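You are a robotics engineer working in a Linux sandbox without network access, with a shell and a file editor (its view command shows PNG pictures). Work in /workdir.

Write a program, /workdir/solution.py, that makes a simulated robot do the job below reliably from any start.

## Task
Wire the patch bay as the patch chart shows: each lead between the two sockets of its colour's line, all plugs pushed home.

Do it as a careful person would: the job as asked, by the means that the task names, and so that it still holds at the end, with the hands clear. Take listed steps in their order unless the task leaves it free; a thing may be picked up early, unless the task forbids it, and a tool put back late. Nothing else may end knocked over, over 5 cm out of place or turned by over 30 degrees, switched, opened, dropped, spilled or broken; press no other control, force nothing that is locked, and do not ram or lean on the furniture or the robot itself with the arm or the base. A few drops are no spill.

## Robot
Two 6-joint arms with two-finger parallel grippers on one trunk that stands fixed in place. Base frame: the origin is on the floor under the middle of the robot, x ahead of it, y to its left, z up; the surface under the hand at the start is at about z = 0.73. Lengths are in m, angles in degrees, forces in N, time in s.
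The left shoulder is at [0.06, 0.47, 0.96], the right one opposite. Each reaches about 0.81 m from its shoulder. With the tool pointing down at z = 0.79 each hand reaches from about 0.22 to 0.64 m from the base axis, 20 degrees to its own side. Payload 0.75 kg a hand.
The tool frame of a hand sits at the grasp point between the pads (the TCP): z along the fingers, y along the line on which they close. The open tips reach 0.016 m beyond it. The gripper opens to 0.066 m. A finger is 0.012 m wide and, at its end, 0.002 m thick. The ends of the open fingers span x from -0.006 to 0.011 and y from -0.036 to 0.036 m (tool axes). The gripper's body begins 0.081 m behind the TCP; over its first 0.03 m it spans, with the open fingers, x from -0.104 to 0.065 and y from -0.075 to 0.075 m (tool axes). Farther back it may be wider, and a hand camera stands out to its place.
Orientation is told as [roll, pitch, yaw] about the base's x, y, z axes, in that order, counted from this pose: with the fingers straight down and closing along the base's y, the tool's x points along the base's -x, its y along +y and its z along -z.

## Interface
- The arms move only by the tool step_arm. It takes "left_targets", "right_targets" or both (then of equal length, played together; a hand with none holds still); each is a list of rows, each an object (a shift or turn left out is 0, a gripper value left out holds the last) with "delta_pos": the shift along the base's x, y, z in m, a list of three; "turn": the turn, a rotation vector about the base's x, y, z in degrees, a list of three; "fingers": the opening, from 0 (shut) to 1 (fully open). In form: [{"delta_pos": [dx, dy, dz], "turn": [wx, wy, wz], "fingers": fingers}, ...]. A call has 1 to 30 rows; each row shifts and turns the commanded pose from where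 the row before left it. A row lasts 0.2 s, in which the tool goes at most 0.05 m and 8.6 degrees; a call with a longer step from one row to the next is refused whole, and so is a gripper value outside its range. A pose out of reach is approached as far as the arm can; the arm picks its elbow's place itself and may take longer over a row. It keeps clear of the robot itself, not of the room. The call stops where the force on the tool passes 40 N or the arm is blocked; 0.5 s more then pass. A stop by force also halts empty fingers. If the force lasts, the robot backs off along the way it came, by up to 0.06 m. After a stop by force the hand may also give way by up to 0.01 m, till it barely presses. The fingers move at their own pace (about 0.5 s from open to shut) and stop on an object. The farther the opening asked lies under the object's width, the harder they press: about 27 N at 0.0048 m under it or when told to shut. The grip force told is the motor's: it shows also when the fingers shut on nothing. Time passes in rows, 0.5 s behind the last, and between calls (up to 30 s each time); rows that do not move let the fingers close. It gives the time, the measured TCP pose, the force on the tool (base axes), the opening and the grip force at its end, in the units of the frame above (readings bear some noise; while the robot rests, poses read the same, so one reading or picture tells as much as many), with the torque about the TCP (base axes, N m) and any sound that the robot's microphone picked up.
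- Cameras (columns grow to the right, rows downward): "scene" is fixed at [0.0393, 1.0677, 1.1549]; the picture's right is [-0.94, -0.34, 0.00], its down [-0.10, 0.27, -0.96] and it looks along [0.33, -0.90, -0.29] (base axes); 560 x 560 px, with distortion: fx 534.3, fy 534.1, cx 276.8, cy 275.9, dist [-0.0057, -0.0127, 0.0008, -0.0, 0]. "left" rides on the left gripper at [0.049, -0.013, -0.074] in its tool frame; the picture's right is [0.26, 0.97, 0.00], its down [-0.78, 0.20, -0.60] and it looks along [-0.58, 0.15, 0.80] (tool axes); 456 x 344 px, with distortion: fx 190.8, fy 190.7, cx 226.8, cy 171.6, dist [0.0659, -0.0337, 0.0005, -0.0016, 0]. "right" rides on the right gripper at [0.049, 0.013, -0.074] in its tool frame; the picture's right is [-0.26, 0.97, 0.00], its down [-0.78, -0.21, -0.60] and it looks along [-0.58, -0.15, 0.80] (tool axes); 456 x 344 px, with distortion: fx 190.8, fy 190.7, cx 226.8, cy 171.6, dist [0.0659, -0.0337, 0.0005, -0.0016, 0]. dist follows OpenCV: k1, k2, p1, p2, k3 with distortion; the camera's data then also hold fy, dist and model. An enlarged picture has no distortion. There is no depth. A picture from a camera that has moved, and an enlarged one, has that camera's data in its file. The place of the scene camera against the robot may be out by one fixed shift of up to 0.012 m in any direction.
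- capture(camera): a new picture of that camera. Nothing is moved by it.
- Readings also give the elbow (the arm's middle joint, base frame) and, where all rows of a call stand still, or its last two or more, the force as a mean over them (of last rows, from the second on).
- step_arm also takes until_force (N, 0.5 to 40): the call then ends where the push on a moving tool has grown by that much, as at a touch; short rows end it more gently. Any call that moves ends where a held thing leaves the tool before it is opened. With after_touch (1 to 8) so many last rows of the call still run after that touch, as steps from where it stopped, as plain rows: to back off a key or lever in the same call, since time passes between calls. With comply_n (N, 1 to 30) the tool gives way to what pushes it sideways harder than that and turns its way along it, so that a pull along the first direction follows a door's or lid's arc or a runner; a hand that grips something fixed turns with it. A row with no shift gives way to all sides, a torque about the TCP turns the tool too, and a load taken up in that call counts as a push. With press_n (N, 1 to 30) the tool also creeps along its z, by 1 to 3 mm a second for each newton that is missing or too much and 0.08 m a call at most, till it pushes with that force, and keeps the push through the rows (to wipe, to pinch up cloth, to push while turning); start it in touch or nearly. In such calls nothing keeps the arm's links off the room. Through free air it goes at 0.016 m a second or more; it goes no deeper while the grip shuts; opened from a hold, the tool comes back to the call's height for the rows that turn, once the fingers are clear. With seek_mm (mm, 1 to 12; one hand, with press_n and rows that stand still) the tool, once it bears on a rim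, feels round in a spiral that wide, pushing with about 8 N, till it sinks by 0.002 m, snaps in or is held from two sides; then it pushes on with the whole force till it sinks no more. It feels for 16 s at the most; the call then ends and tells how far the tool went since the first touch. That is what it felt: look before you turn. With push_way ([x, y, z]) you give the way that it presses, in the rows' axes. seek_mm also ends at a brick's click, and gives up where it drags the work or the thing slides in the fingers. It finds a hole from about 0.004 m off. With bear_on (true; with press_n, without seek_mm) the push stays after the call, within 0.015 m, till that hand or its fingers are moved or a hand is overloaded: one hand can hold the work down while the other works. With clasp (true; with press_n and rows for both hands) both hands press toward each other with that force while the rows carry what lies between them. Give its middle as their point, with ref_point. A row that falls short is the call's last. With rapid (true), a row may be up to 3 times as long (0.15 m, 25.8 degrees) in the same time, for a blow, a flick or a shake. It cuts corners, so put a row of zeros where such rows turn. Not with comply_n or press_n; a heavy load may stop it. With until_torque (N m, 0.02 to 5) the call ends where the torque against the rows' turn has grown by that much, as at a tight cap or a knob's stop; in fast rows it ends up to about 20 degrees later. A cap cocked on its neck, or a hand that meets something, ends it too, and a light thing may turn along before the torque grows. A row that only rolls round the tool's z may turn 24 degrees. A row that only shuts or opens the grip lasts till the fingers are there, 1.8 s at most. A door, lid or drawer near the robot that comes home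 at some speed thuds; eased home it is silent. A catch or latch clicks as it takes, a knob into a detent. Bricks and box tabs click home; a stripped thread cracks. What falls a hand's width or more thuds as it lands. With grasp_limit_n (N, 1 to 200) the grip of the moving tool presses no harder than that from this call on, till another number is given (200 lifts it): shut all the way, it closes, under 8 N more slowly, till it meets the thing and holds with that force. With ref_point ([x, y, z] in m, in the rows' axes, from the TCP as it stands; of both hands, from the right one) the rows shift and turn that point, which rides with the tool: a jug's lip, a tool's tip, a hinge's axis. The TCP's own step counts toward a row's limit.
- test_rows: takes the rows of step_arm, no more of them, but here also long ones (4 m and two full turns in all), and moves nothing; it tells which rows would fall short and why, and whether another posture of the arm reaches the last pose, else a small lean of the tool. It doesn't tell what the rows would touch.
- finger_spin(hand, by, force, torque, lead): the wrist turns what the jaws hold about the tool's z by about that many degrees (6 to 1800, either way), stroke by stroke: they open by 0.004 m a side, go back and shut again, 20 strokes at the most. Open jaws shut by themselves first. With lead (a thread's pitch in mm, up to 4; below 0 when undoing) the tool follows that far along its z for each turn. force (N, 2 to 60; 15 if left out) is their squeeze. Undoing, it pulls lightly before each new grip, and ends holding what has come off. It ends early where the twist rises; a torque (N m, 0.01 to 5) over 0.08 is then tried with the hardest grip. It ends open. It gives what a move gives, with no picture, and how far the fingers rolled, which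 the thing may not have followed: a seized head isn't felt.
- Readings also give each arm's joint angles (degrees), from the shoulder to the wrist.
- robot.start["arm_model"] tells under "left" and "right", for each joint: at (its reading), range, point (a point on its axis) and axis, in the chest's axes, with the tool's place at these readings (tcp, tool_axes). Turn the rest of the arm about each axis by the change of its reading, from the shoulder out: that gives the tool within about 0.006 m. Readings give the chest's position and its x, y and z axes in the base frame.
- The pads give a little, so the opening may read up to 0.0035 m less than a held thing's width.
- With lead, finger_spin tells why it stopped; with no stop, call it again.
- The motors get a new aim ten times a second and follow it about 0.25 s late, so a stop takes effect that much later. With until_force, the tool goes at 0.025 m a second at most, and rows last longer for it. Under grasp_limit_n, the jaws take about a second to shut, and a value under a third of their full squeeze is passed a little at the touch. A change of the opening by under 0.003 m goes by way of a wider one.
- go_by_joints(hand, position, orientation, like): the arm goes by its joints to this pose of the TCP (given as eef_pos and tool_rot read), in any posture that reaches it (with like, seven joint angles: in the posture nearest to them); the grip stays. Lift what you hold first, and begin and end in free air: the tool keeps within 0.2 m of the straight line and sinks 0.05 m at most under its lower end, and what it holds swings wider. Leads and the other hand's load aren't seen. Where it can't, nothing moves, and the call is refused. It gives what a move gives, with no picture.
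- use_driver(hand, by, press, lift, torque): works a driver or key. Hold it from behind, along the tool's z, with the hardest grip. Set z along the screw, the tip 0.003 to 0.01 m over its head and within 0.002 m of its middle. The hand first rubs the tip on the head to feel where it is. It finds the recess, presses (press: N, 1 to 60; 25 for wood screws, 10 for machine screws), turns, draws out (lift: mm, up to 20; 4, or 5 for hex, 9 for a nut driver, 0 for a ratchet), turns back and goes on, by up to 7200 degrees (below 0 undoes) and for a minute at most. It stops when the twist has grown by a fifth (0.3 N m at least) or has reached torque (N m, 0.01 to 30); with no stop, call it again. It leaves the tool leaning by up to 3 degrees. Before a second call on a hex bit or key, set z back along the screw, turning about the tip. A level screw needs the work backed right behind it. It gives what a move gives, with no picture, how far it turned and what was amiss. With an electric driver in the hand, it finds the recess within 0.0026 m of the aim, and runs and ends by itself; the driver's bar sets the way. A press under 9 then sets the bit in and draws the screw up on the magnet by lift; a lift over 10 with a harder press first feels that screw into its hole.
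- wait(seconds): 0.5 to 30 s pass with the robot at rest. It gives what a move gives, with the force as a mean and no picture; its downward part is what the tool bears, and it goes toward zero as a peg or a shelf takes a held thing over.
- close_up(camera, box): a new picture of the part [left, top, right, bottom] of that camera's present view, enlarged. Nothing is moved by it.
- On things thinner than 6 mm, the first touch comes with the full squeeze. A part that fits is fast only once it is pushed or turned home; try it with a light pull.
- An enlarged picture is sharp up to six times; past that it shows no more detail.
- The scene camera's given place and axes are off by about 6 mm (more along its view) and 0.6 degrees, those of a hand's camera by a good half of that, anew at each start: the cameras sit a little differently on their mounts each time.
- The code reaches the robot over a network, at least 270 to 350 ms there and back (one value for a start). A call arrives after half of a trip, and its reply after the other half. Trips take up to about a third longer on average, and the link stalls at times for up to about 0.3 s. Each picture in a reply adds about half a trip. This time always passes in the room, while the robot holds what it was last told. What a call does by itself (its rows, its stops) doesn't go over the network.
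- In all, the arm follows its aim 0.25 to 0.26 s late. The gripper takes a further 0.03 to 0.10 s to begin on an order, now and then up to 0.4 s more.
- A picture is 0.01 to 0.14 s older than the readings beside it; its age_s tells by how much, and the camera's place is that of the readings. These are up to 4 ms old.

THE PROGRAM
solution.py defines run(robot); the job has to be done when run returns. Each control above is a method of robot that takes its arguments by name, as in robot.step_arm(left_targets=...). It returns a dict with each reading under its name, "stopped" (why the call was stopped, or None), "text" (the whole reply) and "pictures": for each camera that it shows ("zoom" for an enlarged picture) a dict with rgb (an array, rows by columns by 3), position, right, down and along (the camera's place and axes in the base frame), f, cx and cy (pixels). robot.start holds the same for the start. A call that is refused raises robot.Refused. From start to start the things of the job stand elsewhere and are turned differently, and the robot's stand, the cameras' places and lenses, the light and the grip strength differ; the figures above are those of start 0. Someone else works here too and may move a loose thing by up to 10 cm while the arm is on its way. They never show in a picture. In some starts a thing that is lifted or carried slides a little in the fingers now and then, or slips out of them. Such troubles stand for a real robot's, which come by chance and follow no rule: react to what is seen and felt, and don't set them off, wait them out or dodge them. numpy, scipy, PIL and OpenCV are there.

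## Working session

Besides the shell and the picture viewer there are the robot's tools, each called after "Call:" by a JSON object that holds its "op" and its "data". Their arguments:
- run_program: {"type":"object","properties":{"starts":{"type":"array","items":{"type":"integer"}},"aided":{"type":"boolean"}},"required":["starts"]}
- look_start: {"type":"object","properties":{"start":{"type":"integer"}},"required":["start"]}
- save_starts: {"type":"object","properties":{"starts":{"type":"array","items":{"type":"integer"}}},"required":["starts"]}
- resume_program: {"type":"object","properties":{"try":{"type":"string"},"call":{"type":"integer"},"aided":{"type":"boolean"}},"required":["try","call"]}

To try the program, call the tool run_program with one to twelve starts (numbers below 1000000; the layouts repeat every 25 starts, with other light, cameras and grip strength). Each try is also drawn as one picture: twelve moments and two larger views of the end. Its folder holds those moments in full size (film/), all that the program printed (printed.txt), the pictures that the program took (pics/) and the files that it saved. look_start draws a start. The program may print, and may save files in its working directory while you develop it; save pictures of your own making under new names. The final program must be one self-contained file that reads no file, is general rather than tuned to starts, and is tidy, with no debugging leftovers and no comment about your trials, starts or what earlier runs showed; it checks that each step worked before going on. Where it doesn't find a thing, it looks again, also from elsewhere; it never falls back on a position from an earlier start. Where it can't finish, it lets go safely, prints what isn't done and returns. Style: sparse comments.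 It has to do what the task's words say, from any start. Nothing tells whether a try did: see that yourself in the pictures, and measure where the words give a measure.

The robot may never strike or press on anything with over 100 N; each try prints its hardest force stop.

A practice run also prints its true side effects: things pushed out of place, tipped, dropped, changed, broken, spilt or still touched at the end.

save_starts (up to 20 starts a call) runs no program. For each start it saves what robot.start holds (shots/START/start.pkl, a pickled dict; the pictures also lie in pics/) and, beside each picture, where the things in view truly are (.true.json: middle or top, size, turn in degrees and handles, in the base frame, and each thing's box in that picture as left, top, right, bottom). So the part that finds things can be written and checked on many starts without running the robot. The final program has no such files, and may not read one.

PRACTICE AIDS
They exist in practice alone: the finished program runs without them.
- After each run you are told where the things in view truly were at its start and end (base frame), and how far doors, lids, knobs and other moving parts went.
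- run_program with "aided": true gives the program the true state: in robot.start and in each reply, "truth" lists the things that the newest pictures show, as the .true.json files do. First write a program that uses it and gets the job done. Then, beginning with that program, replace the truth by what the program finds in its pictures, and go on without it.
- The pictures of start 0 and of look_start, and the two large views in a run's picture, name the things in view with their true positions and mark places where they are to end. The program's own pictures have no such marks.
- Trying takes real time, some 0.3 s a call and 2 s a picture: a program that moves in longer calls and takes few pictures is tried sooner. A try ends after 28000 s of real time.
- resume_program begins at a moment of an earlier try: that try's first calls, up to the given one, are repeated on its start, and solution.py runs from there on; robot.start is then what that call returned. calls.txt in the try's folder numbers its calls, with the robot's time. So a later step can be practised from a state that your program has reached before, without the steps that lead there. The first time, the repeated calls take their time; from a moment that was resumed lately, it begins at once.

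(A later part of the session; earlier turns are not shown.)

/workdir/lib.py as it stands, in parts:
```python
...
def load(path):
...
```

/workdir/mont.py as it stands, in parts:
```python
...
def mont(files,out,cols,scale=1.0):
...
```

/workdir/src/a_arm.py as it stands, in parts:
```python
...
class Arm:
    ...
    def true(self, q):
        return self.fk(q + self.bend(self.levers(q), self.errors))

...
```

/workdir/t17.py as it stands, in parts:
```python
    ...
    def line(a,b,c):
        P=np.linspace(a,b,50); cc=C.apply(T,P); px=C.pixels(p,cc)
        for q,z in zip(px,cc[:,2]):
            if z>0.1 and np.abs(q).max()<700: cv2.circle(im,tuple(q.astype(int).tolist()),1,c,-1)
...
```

```bash
cd /workdir && cat src/e_room.py src/g_job.py src/dev_rec.py
```

```text
# ---------------------------------------------------------------- free space

FINGERTIP = np.array([0.003, 0, 0.016])


def hand_balls(opening):
    """Balls (x, y, z, radius in the tool frame) that stand for the hand and wrist."""
    w = opening / 2
    pairs = [(0.003, w + 0.002, 0.008, 0.006), (0.002, w + 0.005, -0.01, 0.010), (0, w + 0.011, -0.035, 0.016),
             (0, w + 0.016, -0.06, 0.022), (0, 0.055, -0.1, 0.028), (0, 0.02, -0.1, 0.028)]
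    singles = [(0.052, 0, -0.075, 0.024), (-0.08, 0, -0.125, 0.032), (-0.04, 0, -0.14, 0.025),
               (0, 0, -0.145, 0.036), (0, 0, -0.2, 0.042)]
    return np.array(singles + [(x, s * y, z, r) for x, y, z, r in pairs for s in (1, -1)])


def box_gap(points, low, high):
    out = np.maximum(np.subtract(low, points), points - high)
    return np.linalg.norm(np.maximum(out, 0), axis=-1) + np.minimum(out.max(-1), 0)


def rod_gap(points, a, b):
    t = np.clip((points - a) @ (b - a) / ((b - a) @ (b - a)), 0, 1)
    return np.linalg.norm(points - a - t[..., None] * (b - a), axis=-1)


class Room:
    """What the hands must keep clear of, apart from the table top."""

    def __init__(self, rig, bay):
        self.rig, self.bay = rig, bay
        self.chart = None
        self.filled = {}

    def gap(self, points):
        """Distances to the bay, its plugs, the chart, the wall with what hangs on it, and the robot's stand."""
        local = apply(inv(self.bay.pose), points)
        x, y = self.bay.place[:2]
        gaps = [box_gap(local, [-0.004, -0.15, -1], [0.15, 0.15, 0.057]),
                box_gap(points, [x + 0.095, -1, 0.92], [2, y - 0.07, 2]),
                box_gap(points, [x + 0.095, -1, 1.04], [2, 1, 2]),
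                box_gap(points, [-1, -1, 0.775], [0.172, 1, 0.835]),
                x + 0.21 - points[..., 0]]
        gaps += [rod_gap(points, arm.shoulder, arm.shoulder - 0.1 * Z) - 0.09 for arm in self.rig.arms]
        gaps += [rod_gap(local, SOCKETS[k], SOCKETS[k] - 0.045 * X) - RADIUS for k in self.filled]
        if self.chart is not None:
            gaps.append(box_gap(apply(inv(self.chart), points), [0, -0.215, -0.3], [0.3, 0.215, 0.11]))
        return np.min(gaps, axis=0)

    def clearance(self, T, opening):
        balls = hand_balls(opening)
        return (self.gap(apply(T, balls[:, :3])) - balls[:, 3]).min()

    def route(self, arm, goal, opening, held=None):
        """Poses that lead to the goal through free air."""
        start, balls = arm.tool, hand_balls(opening)
        if held is not None:
            balls = np.r_[balls, np.c_[held.at(np.array([TAIL, 0.015, TIP])), [0.005] * 3]]

        def room(T):
            points = apply(T, balls[:, :3])
            return (np.minimum(self.gap(points), points[:, 2] - TABLE - 0.02) - balls[:, 3]).min()

        def drawn_back(T, height, back):
            x, y, z = T[:3, 3]
            return pose(T[:3, :3], [max(min(x, self.bay.place[0] - back), 0.29), y, max(z, height)])

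        wanted, best = min(0.02, room(start) - 0.003, room(goal) - 0.003), (-1, None)
        for height, back in [(None, 0), (0.8, -1), (0.8, 0.11), (0.84, 0.11), (0.84, 0.16), (0.88, 0.13), (0.93, 0.13)]:
            way = [goal] if height is None else [drawn_back(T, height, back) for T in (start, goal)] + [goal]
            if all(arm.margin(T) > 0 for T in way[:-1]):
                least = min(room(arm.true(q)) for q in arm.plan(way, 0.02, 10))
                if least >= wanted:
                    return way
                best = max(best, (least, way), key=lambda b: b[0])
        if best[0] < min(wanted, 0.005) - 0.005:
            raise Trouble(f"the {arm.side} hand finds no free way")
        return best[1]


# ---------------------------------------------------------------- the job

GAPE = 0.030


def sighting(arm, R, target, distance):
    """The tool's pose, turned as R, that has the target in the free part of its camera's view."""
    eye = arm.eye()
    return pose(R, target - R @ apply(eye, distance * np.array([0, -0.42, 0.91])))


def grasp_pose(plug, pitch, roll, along=0.0):
    """The tool's pose for gripping a lying plug, with the lowest corner of the fingertips on the table."""
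    R = aimed(heading(plug.axis), pitch, roll)
    corners = np.array([[x, y, 0] for x in (-0.006, 0.006) for y in (-RADIUS, RADIUS)])
    height = plug.centre[2] - TABLE + (corners @ R[2]).min()
    return pose(R, plug.at(along) - R @ FINGERTIP - R[:, 2] * height / R[2, 2])


class Job:
    def __init__(self, robot):
        self.rig = Rig(robot)
        self.arms = self.rig.arms
        self.bay = Bay(self.rig)
        self.room = Room(self.rig, self.bay)
        self.known = {}

    def travel(self, arm, goal, held=None, fingers=None, **options):
        opening = max(float(arm.read("opening")), fingers or 0)
        return arm.move(*self.room.route(arm, goal, opening, held), fingers=fingers, **options)

    def rest(self, arm):
        return pose(aimed(0, 20), [0.3, 0.34 * arm.sign, 0.97])

    def find_bay(self, arm):
        for yaw, pitch, y in ((0, 48, 0.05), (-12, 44, 0.05), (12, 50, 0.05), (0, 54, 0.0), (0, 40, 0.1),
                              (-20, 50, 0.15), (20, 45, 0.0)):
            arm.move(pose(aimed(yaw * arm.sign, pitch), [0.3, y * arm.sign, 0.92]), fingers=OPEN)
            note('find')
            if self.bay.recognise(self.rig.look(arm)):
                return
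        raise Trouble("the patch bay was not found")

    def calibrate(self, arm):
        s = arm.sign
        for yaw, pitch, roll, distance, y in ((0, 50, 0, 0.19, 0.03), (20, 45, 0, 0.18, 0.08), (0, 45, 22, 0.18, 0.09),
                                              (0, 68, 0, 0.18, 0.05), (0, 45, -25, 0.18, 0.03),
                                              (-35, 50, 0, 0.2, 0.0), (-55, 35, 0, 0.22, 0.03),
                                              (-20, 25, 0, 0.19, 0.05), (0, 22, -15, 0.19, 0.03)):
            target = apply(self.bay.pose, [0, y * s, 0])
            T = sighting(arm, aimed(yaw * s, pitch, roll * s), target, distance)
            log('cal', yaw, pitch, roll, round(arm.margin(T), 1), round(self.room.clearance(T, OPEN), 3))
            if arm.margin(T) > 0 and self.room.clearance(T, OPEN) > 0.02:
                self.travel(arm, T)
                note('cal')
                view = self.rig.look(arm, apply(self.bay.pose, [[0, y * s + d, 0] for d in (-0.09, 0.09)]))
                seen = self.bay.learn(view)
                log('  seen', seen is not None and len(view.empty), self.bay.place)

    def study_chart(self):
        arm = self.arms[0]
        for yaw, pitch, y in ((0, 66, 0.38), (0, 58, 0.38), (12, 66, 0.38), (-12, 62, 0.4), (0, 74, 0.34)):
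            self.travel(arm, pose(aimed(yaw, pitch), [0.33, self.bay.place[1] + y, 0.98]))
            note('chart')
            whole = self.rig.look(arm)
            for grid in find_grids(whole):
                corners = whole.pose[:3, 3] + whole.rays(grid) @ whole.pose[:3, :3].T
                found = read_chart(self.rig.look(arm, corners, 16))
                if found:
                    self.room.chart, self.lines = found
                    return
        raise Trouble("the patch chart could not be read")

    def on_table(self, view, plug):
        """Whether the line of sight to this plug is free of the bay and the chart."""
        line = np.linspace(plug.centre, view.pose[:3, 3], 30)
        return self.room.gap(line).min() > 0

    def scan(self, arm):
        for pitch in (-14, 10, 33):
            self.travel(arm, pose(aimed(0, pitch), [0.33, 0.2 * arm.sign, 0.93]), fingers=OPEN)
            note('scan')
            view = self.rig.look(arm)
            for colour in TINTS:
                found = [p for p in find_plugs(view, colour) if p.score > 0.55 and self.on_table(view, p)]
                self.known[colour] = distinct(self.known.get(colour, []) + found, 0.025)

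    def insertion_pose(self, held, mouth, roll, tip):
        """The tool's pose that has the held plug's tip at this place in the frame of a socket's mouth."""
        across = unit(np.cross(np.cross(held.axis, Y), held.axis))
        in_tool = pose(np.c_[held.axis, across, np.cross(held.axis, across)], held.at(TIP))
        return mouth @ pose(rot(X * roll * DEG), tip) @ inv(in_tool)


# ---------------------------------------------------------------- development recorder
import pickle as _pickle, time as _time, traceback as _tb
np.set_printoptions(precision=4,suppress=True,linewidth=200)
_LOG=None; _REC=None
def log(*a):
    global _LOG
    if _LOG is None: _LOG=open('log.txt','w')
    print(f'[{_REC.n} t={_REC.t}]',*a,file=_LOG,flush=True)
def note(tag,**kw): _REC.note(tag,**kw)
class Recorder:
    def __init__(self, robot, name='rec.pkl'):
        global _REC
        _REC=self; self.t=0
        self._r=robot; self.start=robot.start; self.Refused=robot.Refused; self.n=0
        self.f=open(name,'wb'); self._put('start',{},robot.start); self.t0=_time.time()
    def _put(self,name,args,r):
        r=dict(r)
        if 'pictures' in r:
            r['pictures']={k:{**{a:b for a,b in p.items() if a!='rgb'},'png':cv2.imencode('.png',p['rgb'])[1].tobytes()} for k,p in r['pictures'].items()}
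        _pickle.dump((name,args,r),self.f); self.f.flush()
    def note(self,tag,**kw):
        _pickle.dump(('note',tag,kw),self.f); self.f.flush()
    def __getattr__(self,name):
        def f(**kw):
            r=getattr(self._r,name)(**kw); self.n+=1; self.t=r.get('time',self.t)
            self._put(name,kw,r)
            extra=[l for l in r['text'].split('\n') if l and 'stops so far' not in l and not l.startswith(('left_','right_','chest','time','taken','truth')) and 'allow' not in l and 'of its own' not in l and not l.startswith(('stops so far','stopped in','stops'))]
            if extra or r['stopped']: log('  ',name,r['stopped'],extra)
            return r
        return f
```

```bash
cd /workdir && cat src/x_exp2.py src/x_exp3.py lib.py mont.py
```

```text
np.set_printoptions(precision=2,suppress=True,linewidth=250)
def where(arm,held,mouth):
    p=held.moved(inv(mouth)@arm.tool); return p
def show(arm,tag,held,mouth):
    p=where(arm,held,mouth)
    log(f'{tag:10s}','tip',p.at(TIP)*1000,'body',p.centre[1:]*1000,'F',mouth[:3,:3].T@arm.read('force'),'lag',(arm.aim-arm.q)/DEG,'open',arm.read('opening'))
    return p.at(TIP)
def run(robot):
    robot=Recorder(robot)
    try: run2(robot)
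    except Exception: log(_tb.format_exc()); raise
def sight(job,arm,held,sock,tag):
    note(tag,colour=held.colour,held=vars(held),sock=sock)
    v=job.rig.look(arm,np.r_[apply(arm.tool,held.at(np.array([-0.03,0.05]))),apply(job.bay.pose,SOCKETS[sock]+[[0,0,0.008]])],8)
    h=find_held(v,held); log('held',round(h.score,2),h.centre*1000,round(np.arctan2(h.axis[2],-h.axis[0])/DEG,1),round(h.axis[1]/DEG,1))
    P=job.bay.find_hole(v,sock)
    return (h if h.score>0.6 else held),(None if P is None else P@pose(np.eye(3),SOCKETS[sock]))
def through(job,arm,held,mouth,roll,tips):
    path=[arm.q]+[arm.solve(job.insertion_pose(held,mouth,roll,np.array(t)*1e-3)) for t in tips]
    return arm.steer(arm.aims(path))
def attempt(job,arm,held,mouth,roll,variant):
    IP=lambda t: job.insertion_pose(held,mouth,roll,np.array(t)*1e-3)
    up=1.5*arm.sign if variant==1 else 0
    arm.move(IP([-4,up,0]),step=0.005); t=show(arm,f'near{variant}',held,mouth)
    if abs(t[2])>0.001 or abs(t[1]-up*1e-3)>0.002:
        arm.move(IP([-2.5,up,0]),step=0.005); t=show(arm,f'near{variant}',held,mouth)
    tips=[[x,up,0] for x in (-1.5,-0.5,0.5,1.5,2.5,3.2,4)]
    if variant==2:
        tips=tips[:5]+[[2.5+0.1*k,2*np.sin(k*np.pi/2.5),0.9*np.sin(k*np.pi/7.5)] for k in range(1,16)]
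    through(job,arm,held,mouth,roll,tips); t=show(arm,f'POKE{variant}',held,mouth)
    return t
def run2(robot):
    job=Job(robot); rig=job.rig; L,R=job.arms
    for a in job.arms: a.move(job.rest(a))
    for a in (R,L):
        job.find_bay(a); job.calibrate(a); job.scan(a)
        if a is L: job.study_chart(); log(job.lines)
        job.travel(a,job.rest(a))
    note('calibrated',errors=[a.errors for a in job.arms],place=job.bay.place,white=[a.white for a in job.arms],known={c:[vars(p) for p in ps] for c,ps in job.known.items()},chart=job.room.chart,lines=job.lines)
    count=0
    for colour in ('red','white','purple','blue','green','orange'):
        sock=job.lines[colour][0]; best=None; mouth=job.bay.pose@pose(np.eye(3),SOCKETS[sock])
        for p in job.known[colour][:2]:
            for arm in job.arms:
                for roll in (0,-10,10,-20,20):
                    G=grasp_pose(p,22,roll); H=shifted(G,0.05*Z)
                    held=p.moved(inv(G))
                    if min(arm.margin(G),arm.margin(H))<3 or min(job.room.clearance(T,GAPE) for T in (G,H))<0.008: continue
                    for r2 in (0,-10,10,-20,20):
                        I=job.insertion_pose(held,mouth,r2,0.032*X)
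                        if arm.margin(I)>4:
                            cost=abs(roll)+abs(r2)-min(arm.margin(I),15)-500*min(job.room.clearance(H,GAPE),0.04)
                            if best is None or cost<best[0]: best=(cost,p,arm,roll,r2)
        if best is None: log(colour,'no direct way'); continue
        _,p,arm,roll,r2=best; log('=====',colour,arm.side,roll,r2)
        for k in range(2):
            job.travel(arm,shifted(grasp_pose(p,22,roll),(0.05,0.025)[k]*Z),fingers=GAPE)
            note('hover',colour=colour); v=rig.look(arm,p.at(np.array([-0.05,0.065])),20)
            f=find_plugs(v,colour,p.centre[:2]-0.04,p.centre[:2]+0.04)
            if not f: break
            q=min(f,key=lambda q:np.linalg.norm(q.centre-p.centre)); log('hover',(q.centre-p.centre)*1000,heading(q.axis)-heading(p.axis),q.score); p=q
        if not f: log('lost'); job.travel(arm,job.rest(arm)); continue
        G=grasp_pose(p,22,roll)
        arm.move(shifted(G,-0.001*Z),step=0.008); log('down',(arm.tool-G)[:3,3]*1000)
        arm.grip(0); log('shut',(arm.tool-G)[:3,3]*1000)
        held=p.moved(inv(arm.tool)); held.centre[1]=0; held.axis[1]=0; held.axis=unit(held.axis)
        arm.move(shifted(G,0.05*Z),step=0.02)
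        if arm.read('opening')<0.008: log('empty'); arm.grip(OPEN); job.travel(arm,job.rest(arm)); continue
        IP=lambda t: job.insertion_pose(held,mouth,r2,np.array(t)*1e-3)
        job.travel(arm,IP([-30,0,0]),held,step=0.025)
        trial=0
        while trial<14:
            arm.move(IP([-14,-1.5*arm.sign,0]),step=0.008); show(arm,'standoff',held,mouth)
            held,m=sight(job,arm,held,sock,'standoff')
            if m is not None: mouth=m
            t=attempt(job,arm,held,mouth,r2,(trial+count)%3)
            trim=np.zeros(3)
            for again in range(2):
                if t[0]>0.0025: break
                trim[1:]-=1000*t[1:]
                through(job,arm,held,mouth,r2,[[2.5,0,0]+trim*0.5,[2.5,0,0]+trim,[3,0,0]+trim,[4,0,0]+trim]); t=show(arm,'again',held,mouth)
            if t[0]>0.0015:
                through(job,arm,held,mouth,r2,[[x,0,0] for x in (5.5,7,8)]); t=show(arm,'CONFIRM',held,mouth)
            if trial<3:
                note('poked',colour=colour,held=vars(held),sock=sock); rig.look(arm,apply(arm.tool,held.at(np.array([0.0,0.055]))),10)
            trial+=1
            if trial>=6 and t[0]>0.0045: break
        force=0; trim=np.zeros(6); snap=False; last=t[0]
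        if t[0]>0.0045:
          for k in range(16):
            goal=arm.solve(IP([min(t[0]*1000+5,33),0,0])); here=arm.solve(IP([t[0]*1000,0,0]))
            aim=goal+arm.PLAY*np.sign(goal-here)+arm.give(held.centre,force*mouth[:3,0])+trim
            r=arm.steer(list(np.linspace(arm.aim,aim,5)[1:])); t=show(arm,f'push F{force}',held,mouth)
            snap=snap or 'snap' in str(r.get('heard'))
            if r['stopped'] or snap or force>=28: break
            trim+=0.6*(arm.solve(IP([t[0]*1000,0,0]))-arm.q)
            if t[0]-last<0.0025: force+=4
            last=t[0]
        note('pushed',colour=colour,held=vars(held),sock=sock); rig.look(arm,apply(arm.tool,held.at(np.array([-0.03,0.05]))),10)
        arm.steer(list(np.linspace(arm.aim,arm.solve(IP([t[0]*1000,0,0])),5)[1:])); show(arm,'unloaded',held,mouth)
        arm.grip(0.022); show(arm,'opened',held,mouth)
        job.room.filled[sock]=colour
        arm.move(shifted(arm.tool,0.05*Z-0.02*mouth[:3,0]),step=0.015,fingers=0.022)
        note('after',colour=colour,sock=sock); rig.look(arm,apply(job.bay.pose,SOCKETS[sock]+[[-0.06,0,0],[0,0,0.02]]),20)
        job.travel(arm,job.rest(arm))
        count+=1
        if count>=3: break
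np.set_printoptions(precision=2,suppress=True,linewidth=250)
def where(arm,held,mouth):
    p=held.moved(inv(mouth)@arm.tool); return p
def show(arm,tag,held,mouth):
    p=where(arm,held,mouth)
    log(f'{tag:10s}','tip',p.at(TIP)*1000,'body',p.centre[1:]*1000,'F',mouth[:3,:3].T@arm.read('force'),'lag',(arm.aim-arm.q)/DEG,'open',arm.read('opening'))
    return p.at(TIP)
def run(robot):
    robot=Recorder(robot)
    try: run2(robot)
    except Exception: log(_tb.format_exc()); raise
def sight(job,arm,held,sock,tag):
    note(tag,colour=held.colour,held=vars(held),sock=sock)
    v=job.rig.look(arm,np.r_[apply(arm.tool,held.at(np.array([-0.03,0.05]))),apply(job.bay.pose,SOCKETS[sock]+[[0,0,0.008]])],8)
    h=find_held(v,held); log('held',round(h.score,2),h.centre*1000,round(np.arctan2(h.axis[2],-h.axis[0])/DEG,1),round(h.axis[1]/DEG,1))
    P=job.bay.find_hole(v,sock)
    return (h if h.score>0.6 else held),(None if P is None else P@pose(np.eye(3),SOCKETS[sock]))
def through(job,arm,held,mouth,roll,tips):
    path=[arm.q]+[arm.solve(job.insertion_pose(held,mouth,roll,np.array(t)*1e-3)) for t in tips]
    return arm.steer(arm.aims(path))
def attempt(job,arm,held,mouth,roll,variant):
    IP=lambda t: job.insertion_pose(held,mouth,roll,np.array(t)*1e-3)
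    up=1.5*arm.sign if variant==1 else 0
    arm.move(IP([-4,up,0]),step=0.005); t=show(arm,f'near{variant}',held,mouth)
    if abs(t[2])>0.001 or abs(t[1]-up*1e-3)>0.002:
        arm.move(IP([-2.5,up,0]),step=0.005); t=show(arm,f'near{variant}',held,mouth)
    tips=[[x,up,0] for x in (-1.5,-0.5,0.5,1.5,2.5,3.2,4)]
    if variant==2:
        tips=tips[:5]+[[2.5+0.1*k,2*np.sin(k*np.pi/2.5),0.9*np.sin(k*np.pi/7.5)] for k in range(1,16)]
    through(job,arm,held,mouth,roll,tips); t=show(arm,f'POKE{variant}',held,mouth)
    return t

def scene(job,tag,centre,r=0.2):
    p=job.rig.robot.start['pictures']['scene']; T=inv(camera_pose(p))
    c=apply(T,centre); px=pixels(p,c); h=min(p['f']*r/c[2],279); px=np.clip(px,h,559-h)
    note('scene',what=tag); job.rig.call('close_up',camera='scene',box=[int(px[0]-h),int(px[1]-h),int(px[0]+h),int(px[1]+h)])
def run2(robot):
    job=Job(robot); rig=job.rig; L,R=job.arms
    for a in job.arms: a.move(job.rest(a))
    for a in (L,):
        job.find_bay(a); job.calibrate(a); job.scan(a)
        job.travel(a,job.rest(a))
    note('calibrated',errors=[a.errors for a in job.arms],place=job.bay.place,white=[a.white for a in job.arms])
    arm=L; xb,yb=job.bay.place[:2]; mid=np.array([xb-0.1,yb+0.1,0.87])
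    for colour,sock,land in (('red',2,[xb-0.17,yb+0.2]),('white',3,[xb-0.19,yb+0.05])):
        mouth=job.bay.pose@pose(np.eye(3),SOCKETS[sock])
        if colour=='white':
            job.known={}; job.scan(arm)
        if not job.known[colour]: continue
        p=max(job.known[colour][:2],key=lambda p:arm.margin(grasp_pose(p,22,0)))
        for k in range(2):
            job.travel(arm,shifted(grasp_pose(p,22,0),(0.05,0.025)[k]*Z),fingers=GAPE)
            note('hover',colour=colour); v=rig.look(arm,p.at(np.array([-0.05,0.065])),20)
            f=find_plugs(v,colour,p.centre[:2]-0.04,p.centre[:2]+0.04)
            if f: p=min(f,key=lambda q:np.linalg.norm(q.centre-p.centre))
        G=grasp_pose(p,22,0)
        arm.move(G,step=0.008); arm.grip(0)
        held=p.moved(inv(arm.tool)); held.centre[1]=0; held.axis[1]=0; held.axis=unit(held.axis)
        for h in (0.05,0.12,0.2):
            arm.move(shifted(G,h*Z),step=0.02); scene(job,f'lift{h}',mid)
        if arm.read('opening')<0.008 or arm.read('opening')>0.016: log('empty'); arm.grip(OPEN); continue
        H=aimed(0,22)
        for x,y,z in ((*land,1.06),(*land,0.96),(land[0]+0.04,land[1]*0.7+0.3*mouth[1,3],0.9),(land[0]+0.08,land[1]*0.3+0.7*mouth[1,3],0.84)):
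            T=pose(H,[x,y,z]); log('margin',arm.margin(T))
            arm.move(T,step=0.02,turn=5); scene(job,f'z{z}',mid)
        IP=lambda t: job.insertion_pose(held,mouth,0,np.array(t)*1e-3)
        arm.move(IP([-30,0,0]),step=0.02); scene(job,'standoff',mid)
        for trial in range(6):
            arm.move(IP([-14,-1.5*arm.sign,0]),step=0.008)
            held,m=sight(job,arm,held,sock,'standoff')
            if m is not None: mouth=m
            t=attempt(job,arm,held,mouth,0,2)
            through(job,arm,held,mouth,0,[[x,0,0] for x in (5.5,7,8)]); t=show(arm,'CONFIRM',held,mouth)
            if t[0]>0.0055: break
        else: arm.grip(OPEN); break
        def push(t,sign):
          force=0; trim=np.zeros(6); last=t[0]
          for k in range(16):
            goal=arm.solve(IP([min(t[0]*1000+(5 if sign>0 else -1),33),0,0])); here=arm.solve(IP([t[0]*1000,0,0]))
            aim=goal+arm.PLAY*np.sign(goal-here)+arm.give(held.centre,sign*force*mouth[:3,0])+trim
            r=arm.steer(list(np.linspace(arm.aim,aim,5)[1:])); t=show(arm,f'push F{sign*force}',held,mouth)
            if r['stopped'] or 'snap' in str(r.get('heard')) or force>=24 or sign<0 and t[0]<0.02: break
            trim+=0.6*(arm.solve(IP([t[0]*1000,0,0]))-arm.q)
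            if sign*(t[0]-last)<0.0025: force+=4 if sign>0 else 2
            last=t[0]
          arm.steer(list(np.linspace(arm.aim,arm.solve(IP([t[0]*1000,0,0])),5)[1:])); return show(arm,'unloaded',held,mouth)
        t=push(t,1)
        if colour=='red':
            t=push(t,-1)
            if t[0]<0.024: t=push(t,1)
        arm.grip(0.022)
        job.room.filled[sock]=colour
        arm.move(shifted(arm.tool,0.05*Z-0.02*mouth[:3,0]),step=0.015,fingers=0.022)
        job.travel(arm,pose(aimed(0,-15),[xb-0.08,yb+0.1,0.93]),fingers=OPEN); note('top'); rig.look(arm); scene(job,'done',mid)
import pickle,cv2,numpy as np,glob,sys
np.set_printoptions(precision=4,suppress=True,linewidth=170)
def load(path):
    out=[]
    with open(path,'rb') as f:
        while True:
            try: e=pickle.load(f)
            except Exception: break
            if e[0]!='note':
                for p in e[2].get('pictures',{}).values(): p['rgb']=cv2.imdecode(np.frombuffer(p.pop('png'),'u1'),1)
            out.append(e)
    return out
def core():
    import types
    m=types.ModuleType('core'); sys.modules['core']=m
    for f in sorted(glob.glob('/workdir/src/[a-w]_*.py')): exec(compile(open(f).read(),f,'exec'),m.__dict__)
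    m.log=lambda *a: print('   ',*a); m.note=lambda *a,**k: None
    return m
class Fake:
    def __init__(s,start): s.start=start
def views(C,path):
    """all hand views of a record, with the latest note"""
    log=load(path); rig=C.Rig(Fake(log[0][2])); out=[]; tag=None;n=0;kw={}
    for name,args,r in log[1:]:
        if name=='note': tag=args;kw=r; continue
        n+=1
        if 'left_eef_pos' in r:
            rig.state.update(r)
            for a in rig.arms: a.update()
        if name in('capture','close_up') and args['camera']!='scene':
            a=rig.arms[args['camera']=='right']; v=C.View(a,list(r['pictures'].values())[0]); v.tag=tag; v.n=n; v.kw=kw; out.append(v)
    return rig,out
def draw(C,im,v,p,col=(255,0,255),txt=None,k=1):
    px=v.project(p.at(np.array([-0.015,0.015,0.045])))*k
    a,b,c=[tuple(np.clip(q,-9999,9999).round().astype(int).tolist()) for q in px]
    cv2.line(im,a,c,col,1,cv2.LINE_AA); cv2.circle(im,c,2,col,-1); cv2.circle(im,a,1,(0,255,255),-1); cv2.circle(im,b,1,(0,255,255),-1)
    cv2.putText(im,txt or f'{p.colour[0]}{p.score*100:.0f}',(a[0]+3,a[1]+14),0,0.4,(255,255,255),1,cv2.LINE_AA)
def replay(C,path):
    """views placed with the calibration noted in the run"""
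    rig,V=views(C,path); bay=C.Bay(rig)
    for e in load(path):
        if e[0]=='note' and e[1]=='calibrated':
            for a,er,w in zip(rig.arms,e[2]['errors'],e[2]['white']): a.errors=er; a.white=w
            bay.place=e[2]['place']; break
    for v in V: v.place()
    return rig,bay,V
def bright(v,g=0.75): return (255*(v.rgb[:,:,::-1]/255.)**g).astype('u1').copy()
def scenes(path):
    out=[];tag=None
    for name,args,r in load(path)[1:]:
        if name=='note': tag=r.get('what',args)
        elif args.get('camera')=='scene':
            im=(255*(list(r['pictures'].values())[0]['rgb'][:,:,::-1]/255.)**0.7).astype('u1').copy(); cv2.putText(im,str(tag),(5,25),0,0.9,(0,255,255),2); out.append(im)
    return out
import sys,cv2,numpy as np
def mont(files,out,cols,scale=1.0):
    ims=[cv2.imread(f) if isinstance(f,str) else f for f in files]
    ims=[cv2.resize(i,None,fx=scale,fy=scale,interpolation=cv2.INTER_CUBIC if scale>1 else cv2.INTER_AREA) for i in ims]
    h=max(i.shape[0] for i in ims);w=max(i.shape[1] for i in ims)
    rows=(len(ims)+cols-1)//cols
    M=np.zeros((rows*h,cols*w,3),np.uint8)
    for k,i in enumerate(ims):
        M[k//cols*h:k//cols*h+i.shape[0],k%cols*w:k%cols*w+i.shape[1]]=i
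    cv2.imwrite(out,M)
if __name__=='__main__':
    mont(sys.argv[4:],sys.argv[1],int(sys.argv[2]),float(sys.argv[3]))
```

```bash
cd /workdir && cat src/b_grid.py src/f_chart.py && ls runs runs/009* | head -80 && ls shots/0 shots/0/pics && cat shots/0/pics/000_scene.true.json | head -c 2500
```

```text
# ---------------------------------------------------------------- rows of sockets

def dark_spots(rgb, most=90):
    """Centres of the most distinct dark, round spots."""
    grey = rgb.max(2).astype(np.float32)
    grey = np.minimum(grey / (cv2.dilate(cv2.blur(grey, (3, 3)), np.ones((25, 25))) + 25), 1)
    best = np.zeros_like(grey)
    for sigma in (2.0, 2.8, 4.0, 5.6):
        soft = cv2.GaussianBlur(grey, (0, 0), sigma)
        xx, yy, xy = (cv2.Sobel(soft, cv2.CV_32F, i, j) for i, j in ((2, 0), (0, 2), (1, 1)))
        best = np.maximum(best, sigma ** 2 * ((xx + yy) / 2 - np.hypot((xx - yy) / 2, xy)))
    best = cv2.GaussianBlur(best, (0, 0), 1.0)
    v, u = np.nonzero((best == cv2.dilate(best, np.ones((7, 7)))) & (best > 0.25 * best.max()))
    order = np.argsort(-best[v, u])[:most]
    return np.c_[u, v][order].astype(float)


def even_runs(points, least):
    """Runs of points in line whose spacing changes only as perspective changes it."""
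    runs = []
    for a, p in enumerate(points):
        for b in np.argsort(np.linalg.norm(points - p, axis=1))[1:9]:
            run, step = [a, b], points[b] - p
            while np.linalg.norm(step) > 8:
                miss = (points - points[run[-1]] - step) @ np.array([step, [-step[1], step[0]]]).T / (step @ step)
                miss = np.hypot(miss[:, 0], 2 * miss[:, 1])
                if miss.min() > 0.25:
                    break
                run.append(miss.argmin())
                step = points[run[-1]] - points[run[-2]]
            if len(run) >= least:
                runs.append(run)
    return runs


def find_grids(view):
    """Patterns of two rows of eight spots, as pixels: lower row first, columns from the left."""
    spots = dark_spots(view.rgb)
    rays = view.rays(spots)
    flat = rays[:, :2] / rays[:, 2:] * view.lens["f"]
    world = rays @ view.pose[:3, :3].T
    runs = [r for r in even_runs(flat, 8) if len(r) == 8 and np.cross(world[r[0]], world[r[-1]])[2] < 0]
    model = np.array([[c, r] for r in range(2) for c in range(8)], float)
    grids = []
    for lower, upper in itertools.permutations(runs, 2):
        if set(lower) & set(upper) or (world[upper, 2] < world[lower, 2]).any():
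            continue
        H = cv2.findHomography(model, flat[lower + upper])[0]
        if H is not None:
            fitted = cv2.perspectiveTransform(model[None], H)[0]
            miss = np.linalg.norm(fitted - flat[lower + upper], axis=1).max()
            if miss < 2.5:
                grids.append((miss, spots[lower + upper]))
    return [grid for _, grid in sorted(grids, key=lambda g: g[0])]


# ---------------------------------------------------------------- the chart

DOTS = SOCKETS * [1, 0.048 / 0.033, 0.057 / 0.040]


def read_chart(view):
    """The chart's pose and, for each colour, its lower and upper socket; None if it does not show well."""
    for grid in find_grids(view):
        rays = view.rays(grid)
        _, turn, shift = cv2.solvePnP(DOTS, rays[:, :2] / rays[:, 2:], np.eye(3), None, flags=cv2.SOLVEPNP_SQPNP)
        board = view.pose @ pose(rot(turn), shift[:, 0])
        warp = cv2.findHomography(DOTS[:, 1:], rays[:, :2] / rays[:, 2:])[0]

        def colours(points):
            flat = np.c_[points[:, 1:], np.ones(len(points))] @ warp.T
            return sample(view.rgb.astype(np.float32) + 3, pixels(view.lens, flat * np.sign(flat[:, 2:])))

        fits = {}
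        for lower, upper in itertools.product(range(8), range(8, 16)):
            line = np.linspace(DOTS[lower], DOTS[upper], 41)[7:-7]
            aside = 0.005 * unit(np.cross(X, line[-1] - line[0]))
            ink, paper = colours(line), np.maximum(colours(line + aside), colours(line - aside))
            tint = np.log(ink[:, ::2] / ink[:, 1:2]) - np.median(np.log(paper[:, ::2] / paper[:, 1:2]), 0)
            strong = np.linalg.norm(tint, axis=1) > 0.25
            nearest = np.argmax(tint @ unit(np.array(list(TINTS.values())) + 1e-9)[:-1].T, 1)
            for k, name in enumerate(TINTS):
                fits[name, lower, upper] = np.mean(strong & (nearest == k))
            outline = np.maximum(*(np.min([colours(line + s * t * aside).mean(1) for t in (0.3, 0.45, 0.6)], 0)
                                   for s in (1, -1)))
            fits["white", lower, upper] = np.mean(~strong & (ink.mean(1) > 1.06 * outline))
        lines = {}
        for name in TINTS:
            (second, _), (first, ends) = sorted((fit, key[1:]) for key, fit in fits.items() if key[0] == name)[-2:]
            if first > 0.55 and first > second + 0.15:
                lines[name] = ends
        if len(set(itertools.chain(*lines.values()))) == 2 * len(TINTS):
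            return board, lines
    return None
runs:
002_start1
004_start0
005_start0
005_start13
005_start4
006_start0
006_start13
006_start4
007_start1
007_start11
007_start12
007_start15
007_start18
007_start2
007_start20
007_start23
007_start3
007_start5
007_start7
007_start9
008_start0
008_start2
008_start20
008_start9
009_start0
009_start13
009_start2
009_start20
009_start4
009_start9
010_start13
010_start20

runs/009_start0:
calls.txt
film
film.png
log.txt
pics
printed.txt
rec.pkl
solution.py

runs/009_start13:
calls.txt
film
film.png
log.txt
pics
printed.txt
rec.pkl
solution.py

runs/009_start2:
calls.txt
film
film.png
log.txt
pics
printed.txt
rec.pkl
solution.py

runs/009_start20:
calls.txt
film
film.png
log.txt
pics
printed.txt
rec.pkl
solution.py

runs/009_start4:
calls.txt
film
film.png
log.txt
pics
shots/0:
pics
start.pkl

shots/0/pics:
000_left.json
000_left.png
000_left.true.json
000_right.json
000_right.png
000_right.true.json
000_scene.json
000_scene.png
000_scene.true.json
{"time_s": 0.0, "things": [{"name": "red patch lead", "centre": [0.402, 0.295, 0.74], "corners": [[0.373, 0.233, 0.737], [0.416, 0.229, 0.737], [0.428, 0.334, 0.749], [0.385, 0.341, 0.737]], "top_z": 0.751, "box": [209, 342, 264, 373]}, {"name": "red patch plug", "centre": [0.413, 0.196, 0.737], "size": [0.014, 0.014, 0.07], "yaw": 175.0, "tilt": 90, "foot_top_z": [0.73, 0.744], "box": [241, 329, 260, 345]}, {"name": "red patch plug", "centre": [0.37, 0.2, 0.737], "size": [0.014, 0.014, 0.07], "yaw": 175.0, "tilt": 90, "foot_top_z": [0.73, 0.744], "box": [261, 333, 279, 349]}, {"name": "yellow patch lead", "centre": [0.259, -0.247, 0.733], "corners": [[0.234, -0.182, 0.737], [0.24, -0.297, 0.732], [0.282, -0.29, 0.732], [0.278, -0.181, 0.737]], "top_z": 0.737, "box": [359, 275, 385,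 287]}, {"name": "yellow patch plug", "centre": [0.233, -0.149, 0.737], "size": [0.014, 0.014, 0.07], "yaw": 2.0, "tilt": 90, "foot_top_z": [0.73, 0.744], "box": [372, 287, 379, 298]}, {"name": "yellow patch plug", "centre": [0.277, -0.148, 0.737], "size": [0.014, 0.014, 0.07], "yaw": 2.0, "tilt": 90, "foot_top_z": [0.73, 0.744], "box": [353, 285, 361, 296]}, {"name": "green patch lead", "centre": [0.422, 0.383, 0.733], "corners": [[0.396, 0.429, 0.732], [0.416, 0.314, 0.737], [0.458, 0.325, 0.737], [0.433, 0.431, 0.732]], "top_z": 0.737, "box": [177, 360, 223, 401]}, {"name": "green patch plug", "centre": [0.466, 0.293, 0.737], "size": [0.014, 0.014, 0.07], "yaw": -166.0, "tilt": 90, "foot_top_z": [0.73, 0.744], "box": [195, 344, 208, 363]}, {"name": "green patch plug", "centre": [0.424, 0.282, 0.737], "size": [0.014, 0.014, 0.07], "yaw": -166.0, "tilt": 90, "foot_top_z": [0.73, 0.744], "box": [219, 345, 231, 364]}, {"name": "blue patch lead", "centre": [0.347, -0.229, 0.733], "corners": [[0.318, -0.268, 0.732], [0.359, -0.282, 0.732], [0.381, -0.168, 0.737], [0.337, -0.16, 0.737]], "top_z": 0.737, "box": [319, 273, 351, 287]}, {"name": "blue patch plug", "centre": [0.343, -0.128, 0.737], "size": [0.014, 0.014, 0.07], "yaw": -10.0, "tilt": 90, "foot_top_z": [0.73, 0.744], "box": [321, 285, 335, 296]}, {"name": "blue patch plug", "centre": [0.386, -0.135, 0.737], "size": [0.014, 0.014, 0.07], "yaw": -10.0, "tilt": 90, "foot_top_z": [0.73, 0.744], "box": [305, 282, 319, 292]}, {"name": "orange patch lead", "centre": [0.318, 0.306, 0.733], "corners": [[0.28, 0.248, 0.737], [0.323, 0.237, 0.737], [0.35, 0.348, 0.732], [0.309, 0.353, 0.732]], "top_z": 0.737, "box": [248, 351, 309, 3
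```

View /workdir/start0/pics/000_scene.png

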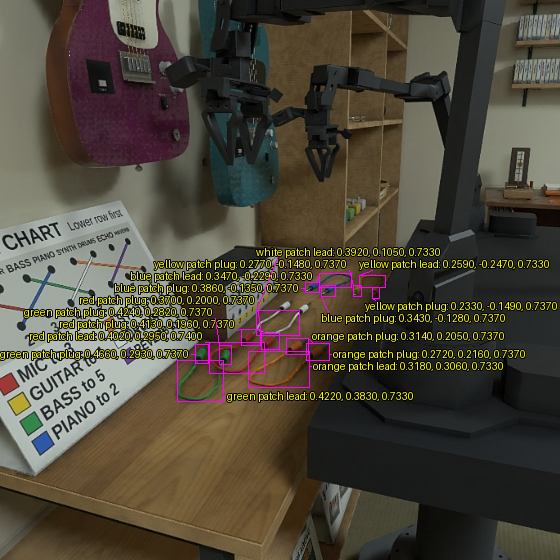

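```bash
cd /workdir && cat > t35.py <<'EOF'
import json,glob,numpy as np,cv2,pickle
from mont import mont
COL={'red':(0,0,255),'orange':(0,140,255),'yellow':(0,230,230),'green':(0,180,0),'blue':(255,100,0),'purple':(200,0,160),'white':(255,255,255)}
def things(s):
    T={}
    for f in glob.glob(f'shots/{s}/pics/*.true.json'):
        for t in json.load(open(f))['things']:
            T[(t['name'],tuple(t['centre']) if 'centre' in t else str(t))]=t
    return list(T.values())
if __name__=='__main__':
  ims=[]
  for s in range(25):
    im=np.full((230,400,3),60,np.uint8)
    P=lambda p:(int(200-p[1]*380),int(230-(p[0]-0.12)*380))
    names=set()
    for t in things(s):
        names.add(t['name'])
        c=t['name'].split()[0]
        if 'plug' in t['name']:
            y=np.radians(t['yaw']); d=np.array([-np.sin(y),np.cos(y),0]); cc=np.array(t['centre'])
            cv2.line(im,P(cc-0.025*d),P(cc+0.005*d),COL[c],4); cv2.line(im,P(cc),P(cc+0.035*d),(170,170,170),2)
        elif 'corners' in t: cv2.polylines(im,[np.array([P(p) for p in t['corners']])],True,COL.get(c,(0,0,0)),1)
        elif 'centre' in t: cv2.circle(im,P(t['centre']),3,(0,0,0),-1); 
    cv2.putText(im,str(s),(3,15),0,0.5,(255,255,255)); cv2.rectangle(im,(0,0),(399,229),(0,0,0))
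    ims.append(im)
    if s==0: print(names)
  mont(ims,'v/lay.png',5,1.0)
EOF
python3 t35.py; cat runs/009_start0/printed.txt | tail -5; sed -n 1,200p runs/009_start0/log.txt | cut -c1-150 | sed -n 36,75p
```

```text
{'red patch plug', 'blue patch lead', 'red patch lead', 'green patch plug', 'orange patch lead', 'orange patch plug', 'yellow patch lead', 'green patch lead', 'blue patch plug', 'white patch lead', 'yellow patch plug'}
[55 t=93.1] ===== red left 10 0
[57 t=97.1] hover [-1.5 -0.5  0. ] 0.7500000000000142 0.88209283
[59 t=98.9] hover [-0.75  0.25  0.  ] -0.7500000000000142 0.83253497
[60 t=101.5] down [ 0.27 -0.02  1.17]
[61 t=102.7] shut [-0.54 -0.77 -0.53]
[64 t=110.3] standoff   tip [-12.63  -0.51  -1.5 ] body [-1.13 -1.54] F [-5.79  6.2   2.6 ] lag [-0.21  0.19 -0.03  0.16 -0.18 -0.44] open 0.0123
[65 t=110.3] held 0.91 [ 3.3   0.13 12.22] 21.5 -0.4
[65 t=110.3] hole [-0.48 -1.08] 0.99
[66 t=112.2] near0      tip [-2.83  0.1  -1.26] body [-0.12 -1.42] F [-6.89  6.71  3.  ] lag [-0.27  0.25 -0.18  0.34  0.05 -0.44] open 0.0123
[67 t=113.2] near0      tip [-1.16 -1.26  0.07] body [-1.39  0.05] F [-3.6  2.4 -1.4] lag [-0.25 -0.58  0.14 -0.07 -0.16 -0.  ] open 0.0123
[68 t=115.5] POKE0      tip [ 4.64 -0.14  0.55] body [-0.28  0.54] F [-6.39  7.51  2.3 ] lag [-0.25  0.54 -0.19 -0.01 -0.13 -0.09] open 0.0123
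[69 t=116.9] CONFIRM    tip [ 8.12 -0.02  0.15] body [-0.26  0.22] F [-7.29  7.11  2.8 ] lag [-0.28  0.52 -0.19 -0.12 -0.2  -0.14] open 0.0123
[71 t=118.8] standoff   tip [-12.44  -1.48  -0.6 ] body [-1.39 -0.52] F [ 6.89 -7.41 -5.1 ] lag [ 0.27 -0.58  0.4  -0.21 -0.32  0.46] open 0.0123
[72 t=118.8] held 0.85 [ 3.08  0.1  12.45] 21.3 -0.4
[72 t=118.8] hole [-0.35 -1.08] 0.99
[73 t=120.7] near1      tip [-5.62  2.43 -0.48] body [ 2.36 -0.52] F [-5.   5.3  1.3] lag [-0.27  0.58 -0.4   0.27  0.2  -0.45] open 0.0123
[74 t=123.0] POKE1      tip [ 2.66 -0.34  0.54] body [-0.38  0.66] F [-7.59  7.61  1.3 ] lag [-0.5   0.56 -0.14 -0.28 -0.26  0.03] open 0.0123
[75 t=124.5] CONFIRM    tip [ 8.27 -0.35  0.45] body [-0.57  0.55] F [-6.69  7.01  1.5 ] lag [-0.26  0.51 -0.08 -0.27 -0.29  0.04] open 0.0123
[77 t=126.5] standoff   tip [-12.96  -2.38   0.19] body [-2.41  0.13] F [ 7.49 -6.81 -5.6 ] lag [ 0.27 -0.58  0.4  -0.05 -0.17  0.05] open 0.0123
[78 t=126.5] held 0.91 [ 3.11  0.13 12.29] 21.3 -0.2
[78 t=126.5] hole [-0.28 -1.08] 1.0
[79 t=128.3] near2      tip [-3.36 -0.64  2.4 ] body [-0.78  2.14] F [-5.79  6.3   2.9 ] lag [-0.27  0.58 -0.4   0.3   0.17 -0.44] open 0.0123
[80 t=129.3] near2      tip [-2.68  0.97 -0.19] body [ 0.84 -0.03] F [-6.1   5.81  2.2 ] lag [-0.12  0.58 -0.4  -0.25  0.16  0.13] open 0.0123
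[81 t=134.2] POKE2      tip [5.22 0.05 0.2 ] body [0.01 0.22] F [ 3.8 -4.1 -3.8] lag [-0.21 -0.77  0.84 -0.12 -0.51  0.21] open 0.0123
[82 t=135.6] CONFIRM    tip [ 8.17 -0.02  0.48] body [-0.18  0.48] F [-6.59  6.11  1.8 ] lag [-0.26  0.62 -0.35 -0.01  0.01 -0.17] open 0.0123
[84 t=137.5] standoff   tip [-12.27   0.01  -2.47] body [ 0.16 -2.2 ] F [ 6.99 -7.91 -5.2 ] lag [ 0.27 -0.58  0.4  -0.41 -0.09  0.78] open 0.0123
[85 t=137.5] held 0.89 [ 3.23  0.06 12.43] 21.4 -0.2
[85 t=137.5] hole [-0.43 -1.  ] 1.0
[86 t=139.5] near0      tip [-5.18 -1.01  2.16] body [-0.81  2.02] F [-4.1  3.8  1.7] lag [-0.27  0.58 -0.4   0.14 -0.08 -0.1 ] open 0.0123
[87 t=140.6] near0      tip [-3.46 -0.11 -0.26] body [-0.03 -0.32] F [-5.49  6.4   2.9 ] lag [-0.27  0.58 -0.4   0.23  0.15 -0.24] open 0.0123
[88 t=142.8] POKE0      tip [ 5.29 -0.17  0.16] body [-0.38  0.1 ] F [-7.59  7.11  2.  ] lag [-0.25  0.38  0.01  0.14 -0.26 -0.25] open 0.0123
[89 t=144.3] CONFIRM    tip [ 8.36 -0.13  0.06] body [-0.36  0.08] F [-5.8  5.4  2.2] lag [-0.31  0.44 -0.09  0.02 -0.3  -0.24] open 0.0123
[90 t=145.7] standoff   tip [-13.15  -0.4   -1.56] body [-0.41 -1.29] F [ 7.19 -7.81 -5.1 ] lag [ 0.27 -0.58  0.4  -0.42 -0.49  0.61] open 0.0123
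[91 t=145.7] held 0.9 [ 3.    0.03 12.76] 21.2 -0.2
[91 t=145.7] hole [-0.8  -1.15] 1.0
[92 t=147.6] near1      tip [-4.41  0.47  1.88] body [0.26 1.81] F [-5.79  7.1   2.3 ] lag [-0.27  0.58 -0.28  0.02 -0.23 -0.31] open 0.0123
[93 t=148.6] near1      tip [-2.64  1.65  0.85] body [1.45 0.79] F [-7.1   5.91  1.8 ] lag [-0.27  0.58 -0.4   0.12 -0.03 -0.34] open 0.0123
[94 t=150.9] POKE1      tip [3.01 0.48 0.22] body [0.39 0.15] F [-7.19  6.61  3.1 ] lag [-0.41  0.68 -0.59  0.13  0.35 -0.46] open 0.0123
[95 t=152.4] CONFIRM    tip [8.22 0.38 0.11] body [0.2  0.05] F [-6.79  6.11  2.5 ] lag [-0.2   0.68 -0.62  0.14  0.39 -0.39] open 0.0123
[96 t=153.8] standoff   tip [-13.34  -0.16  -2.72] body [-0.04 -2.45] F [ 7.69 -7.51 -5.4 ] lag [ 0.27 -0.58  0.4  -0.4   0.16  0.61] open 0.0123
```

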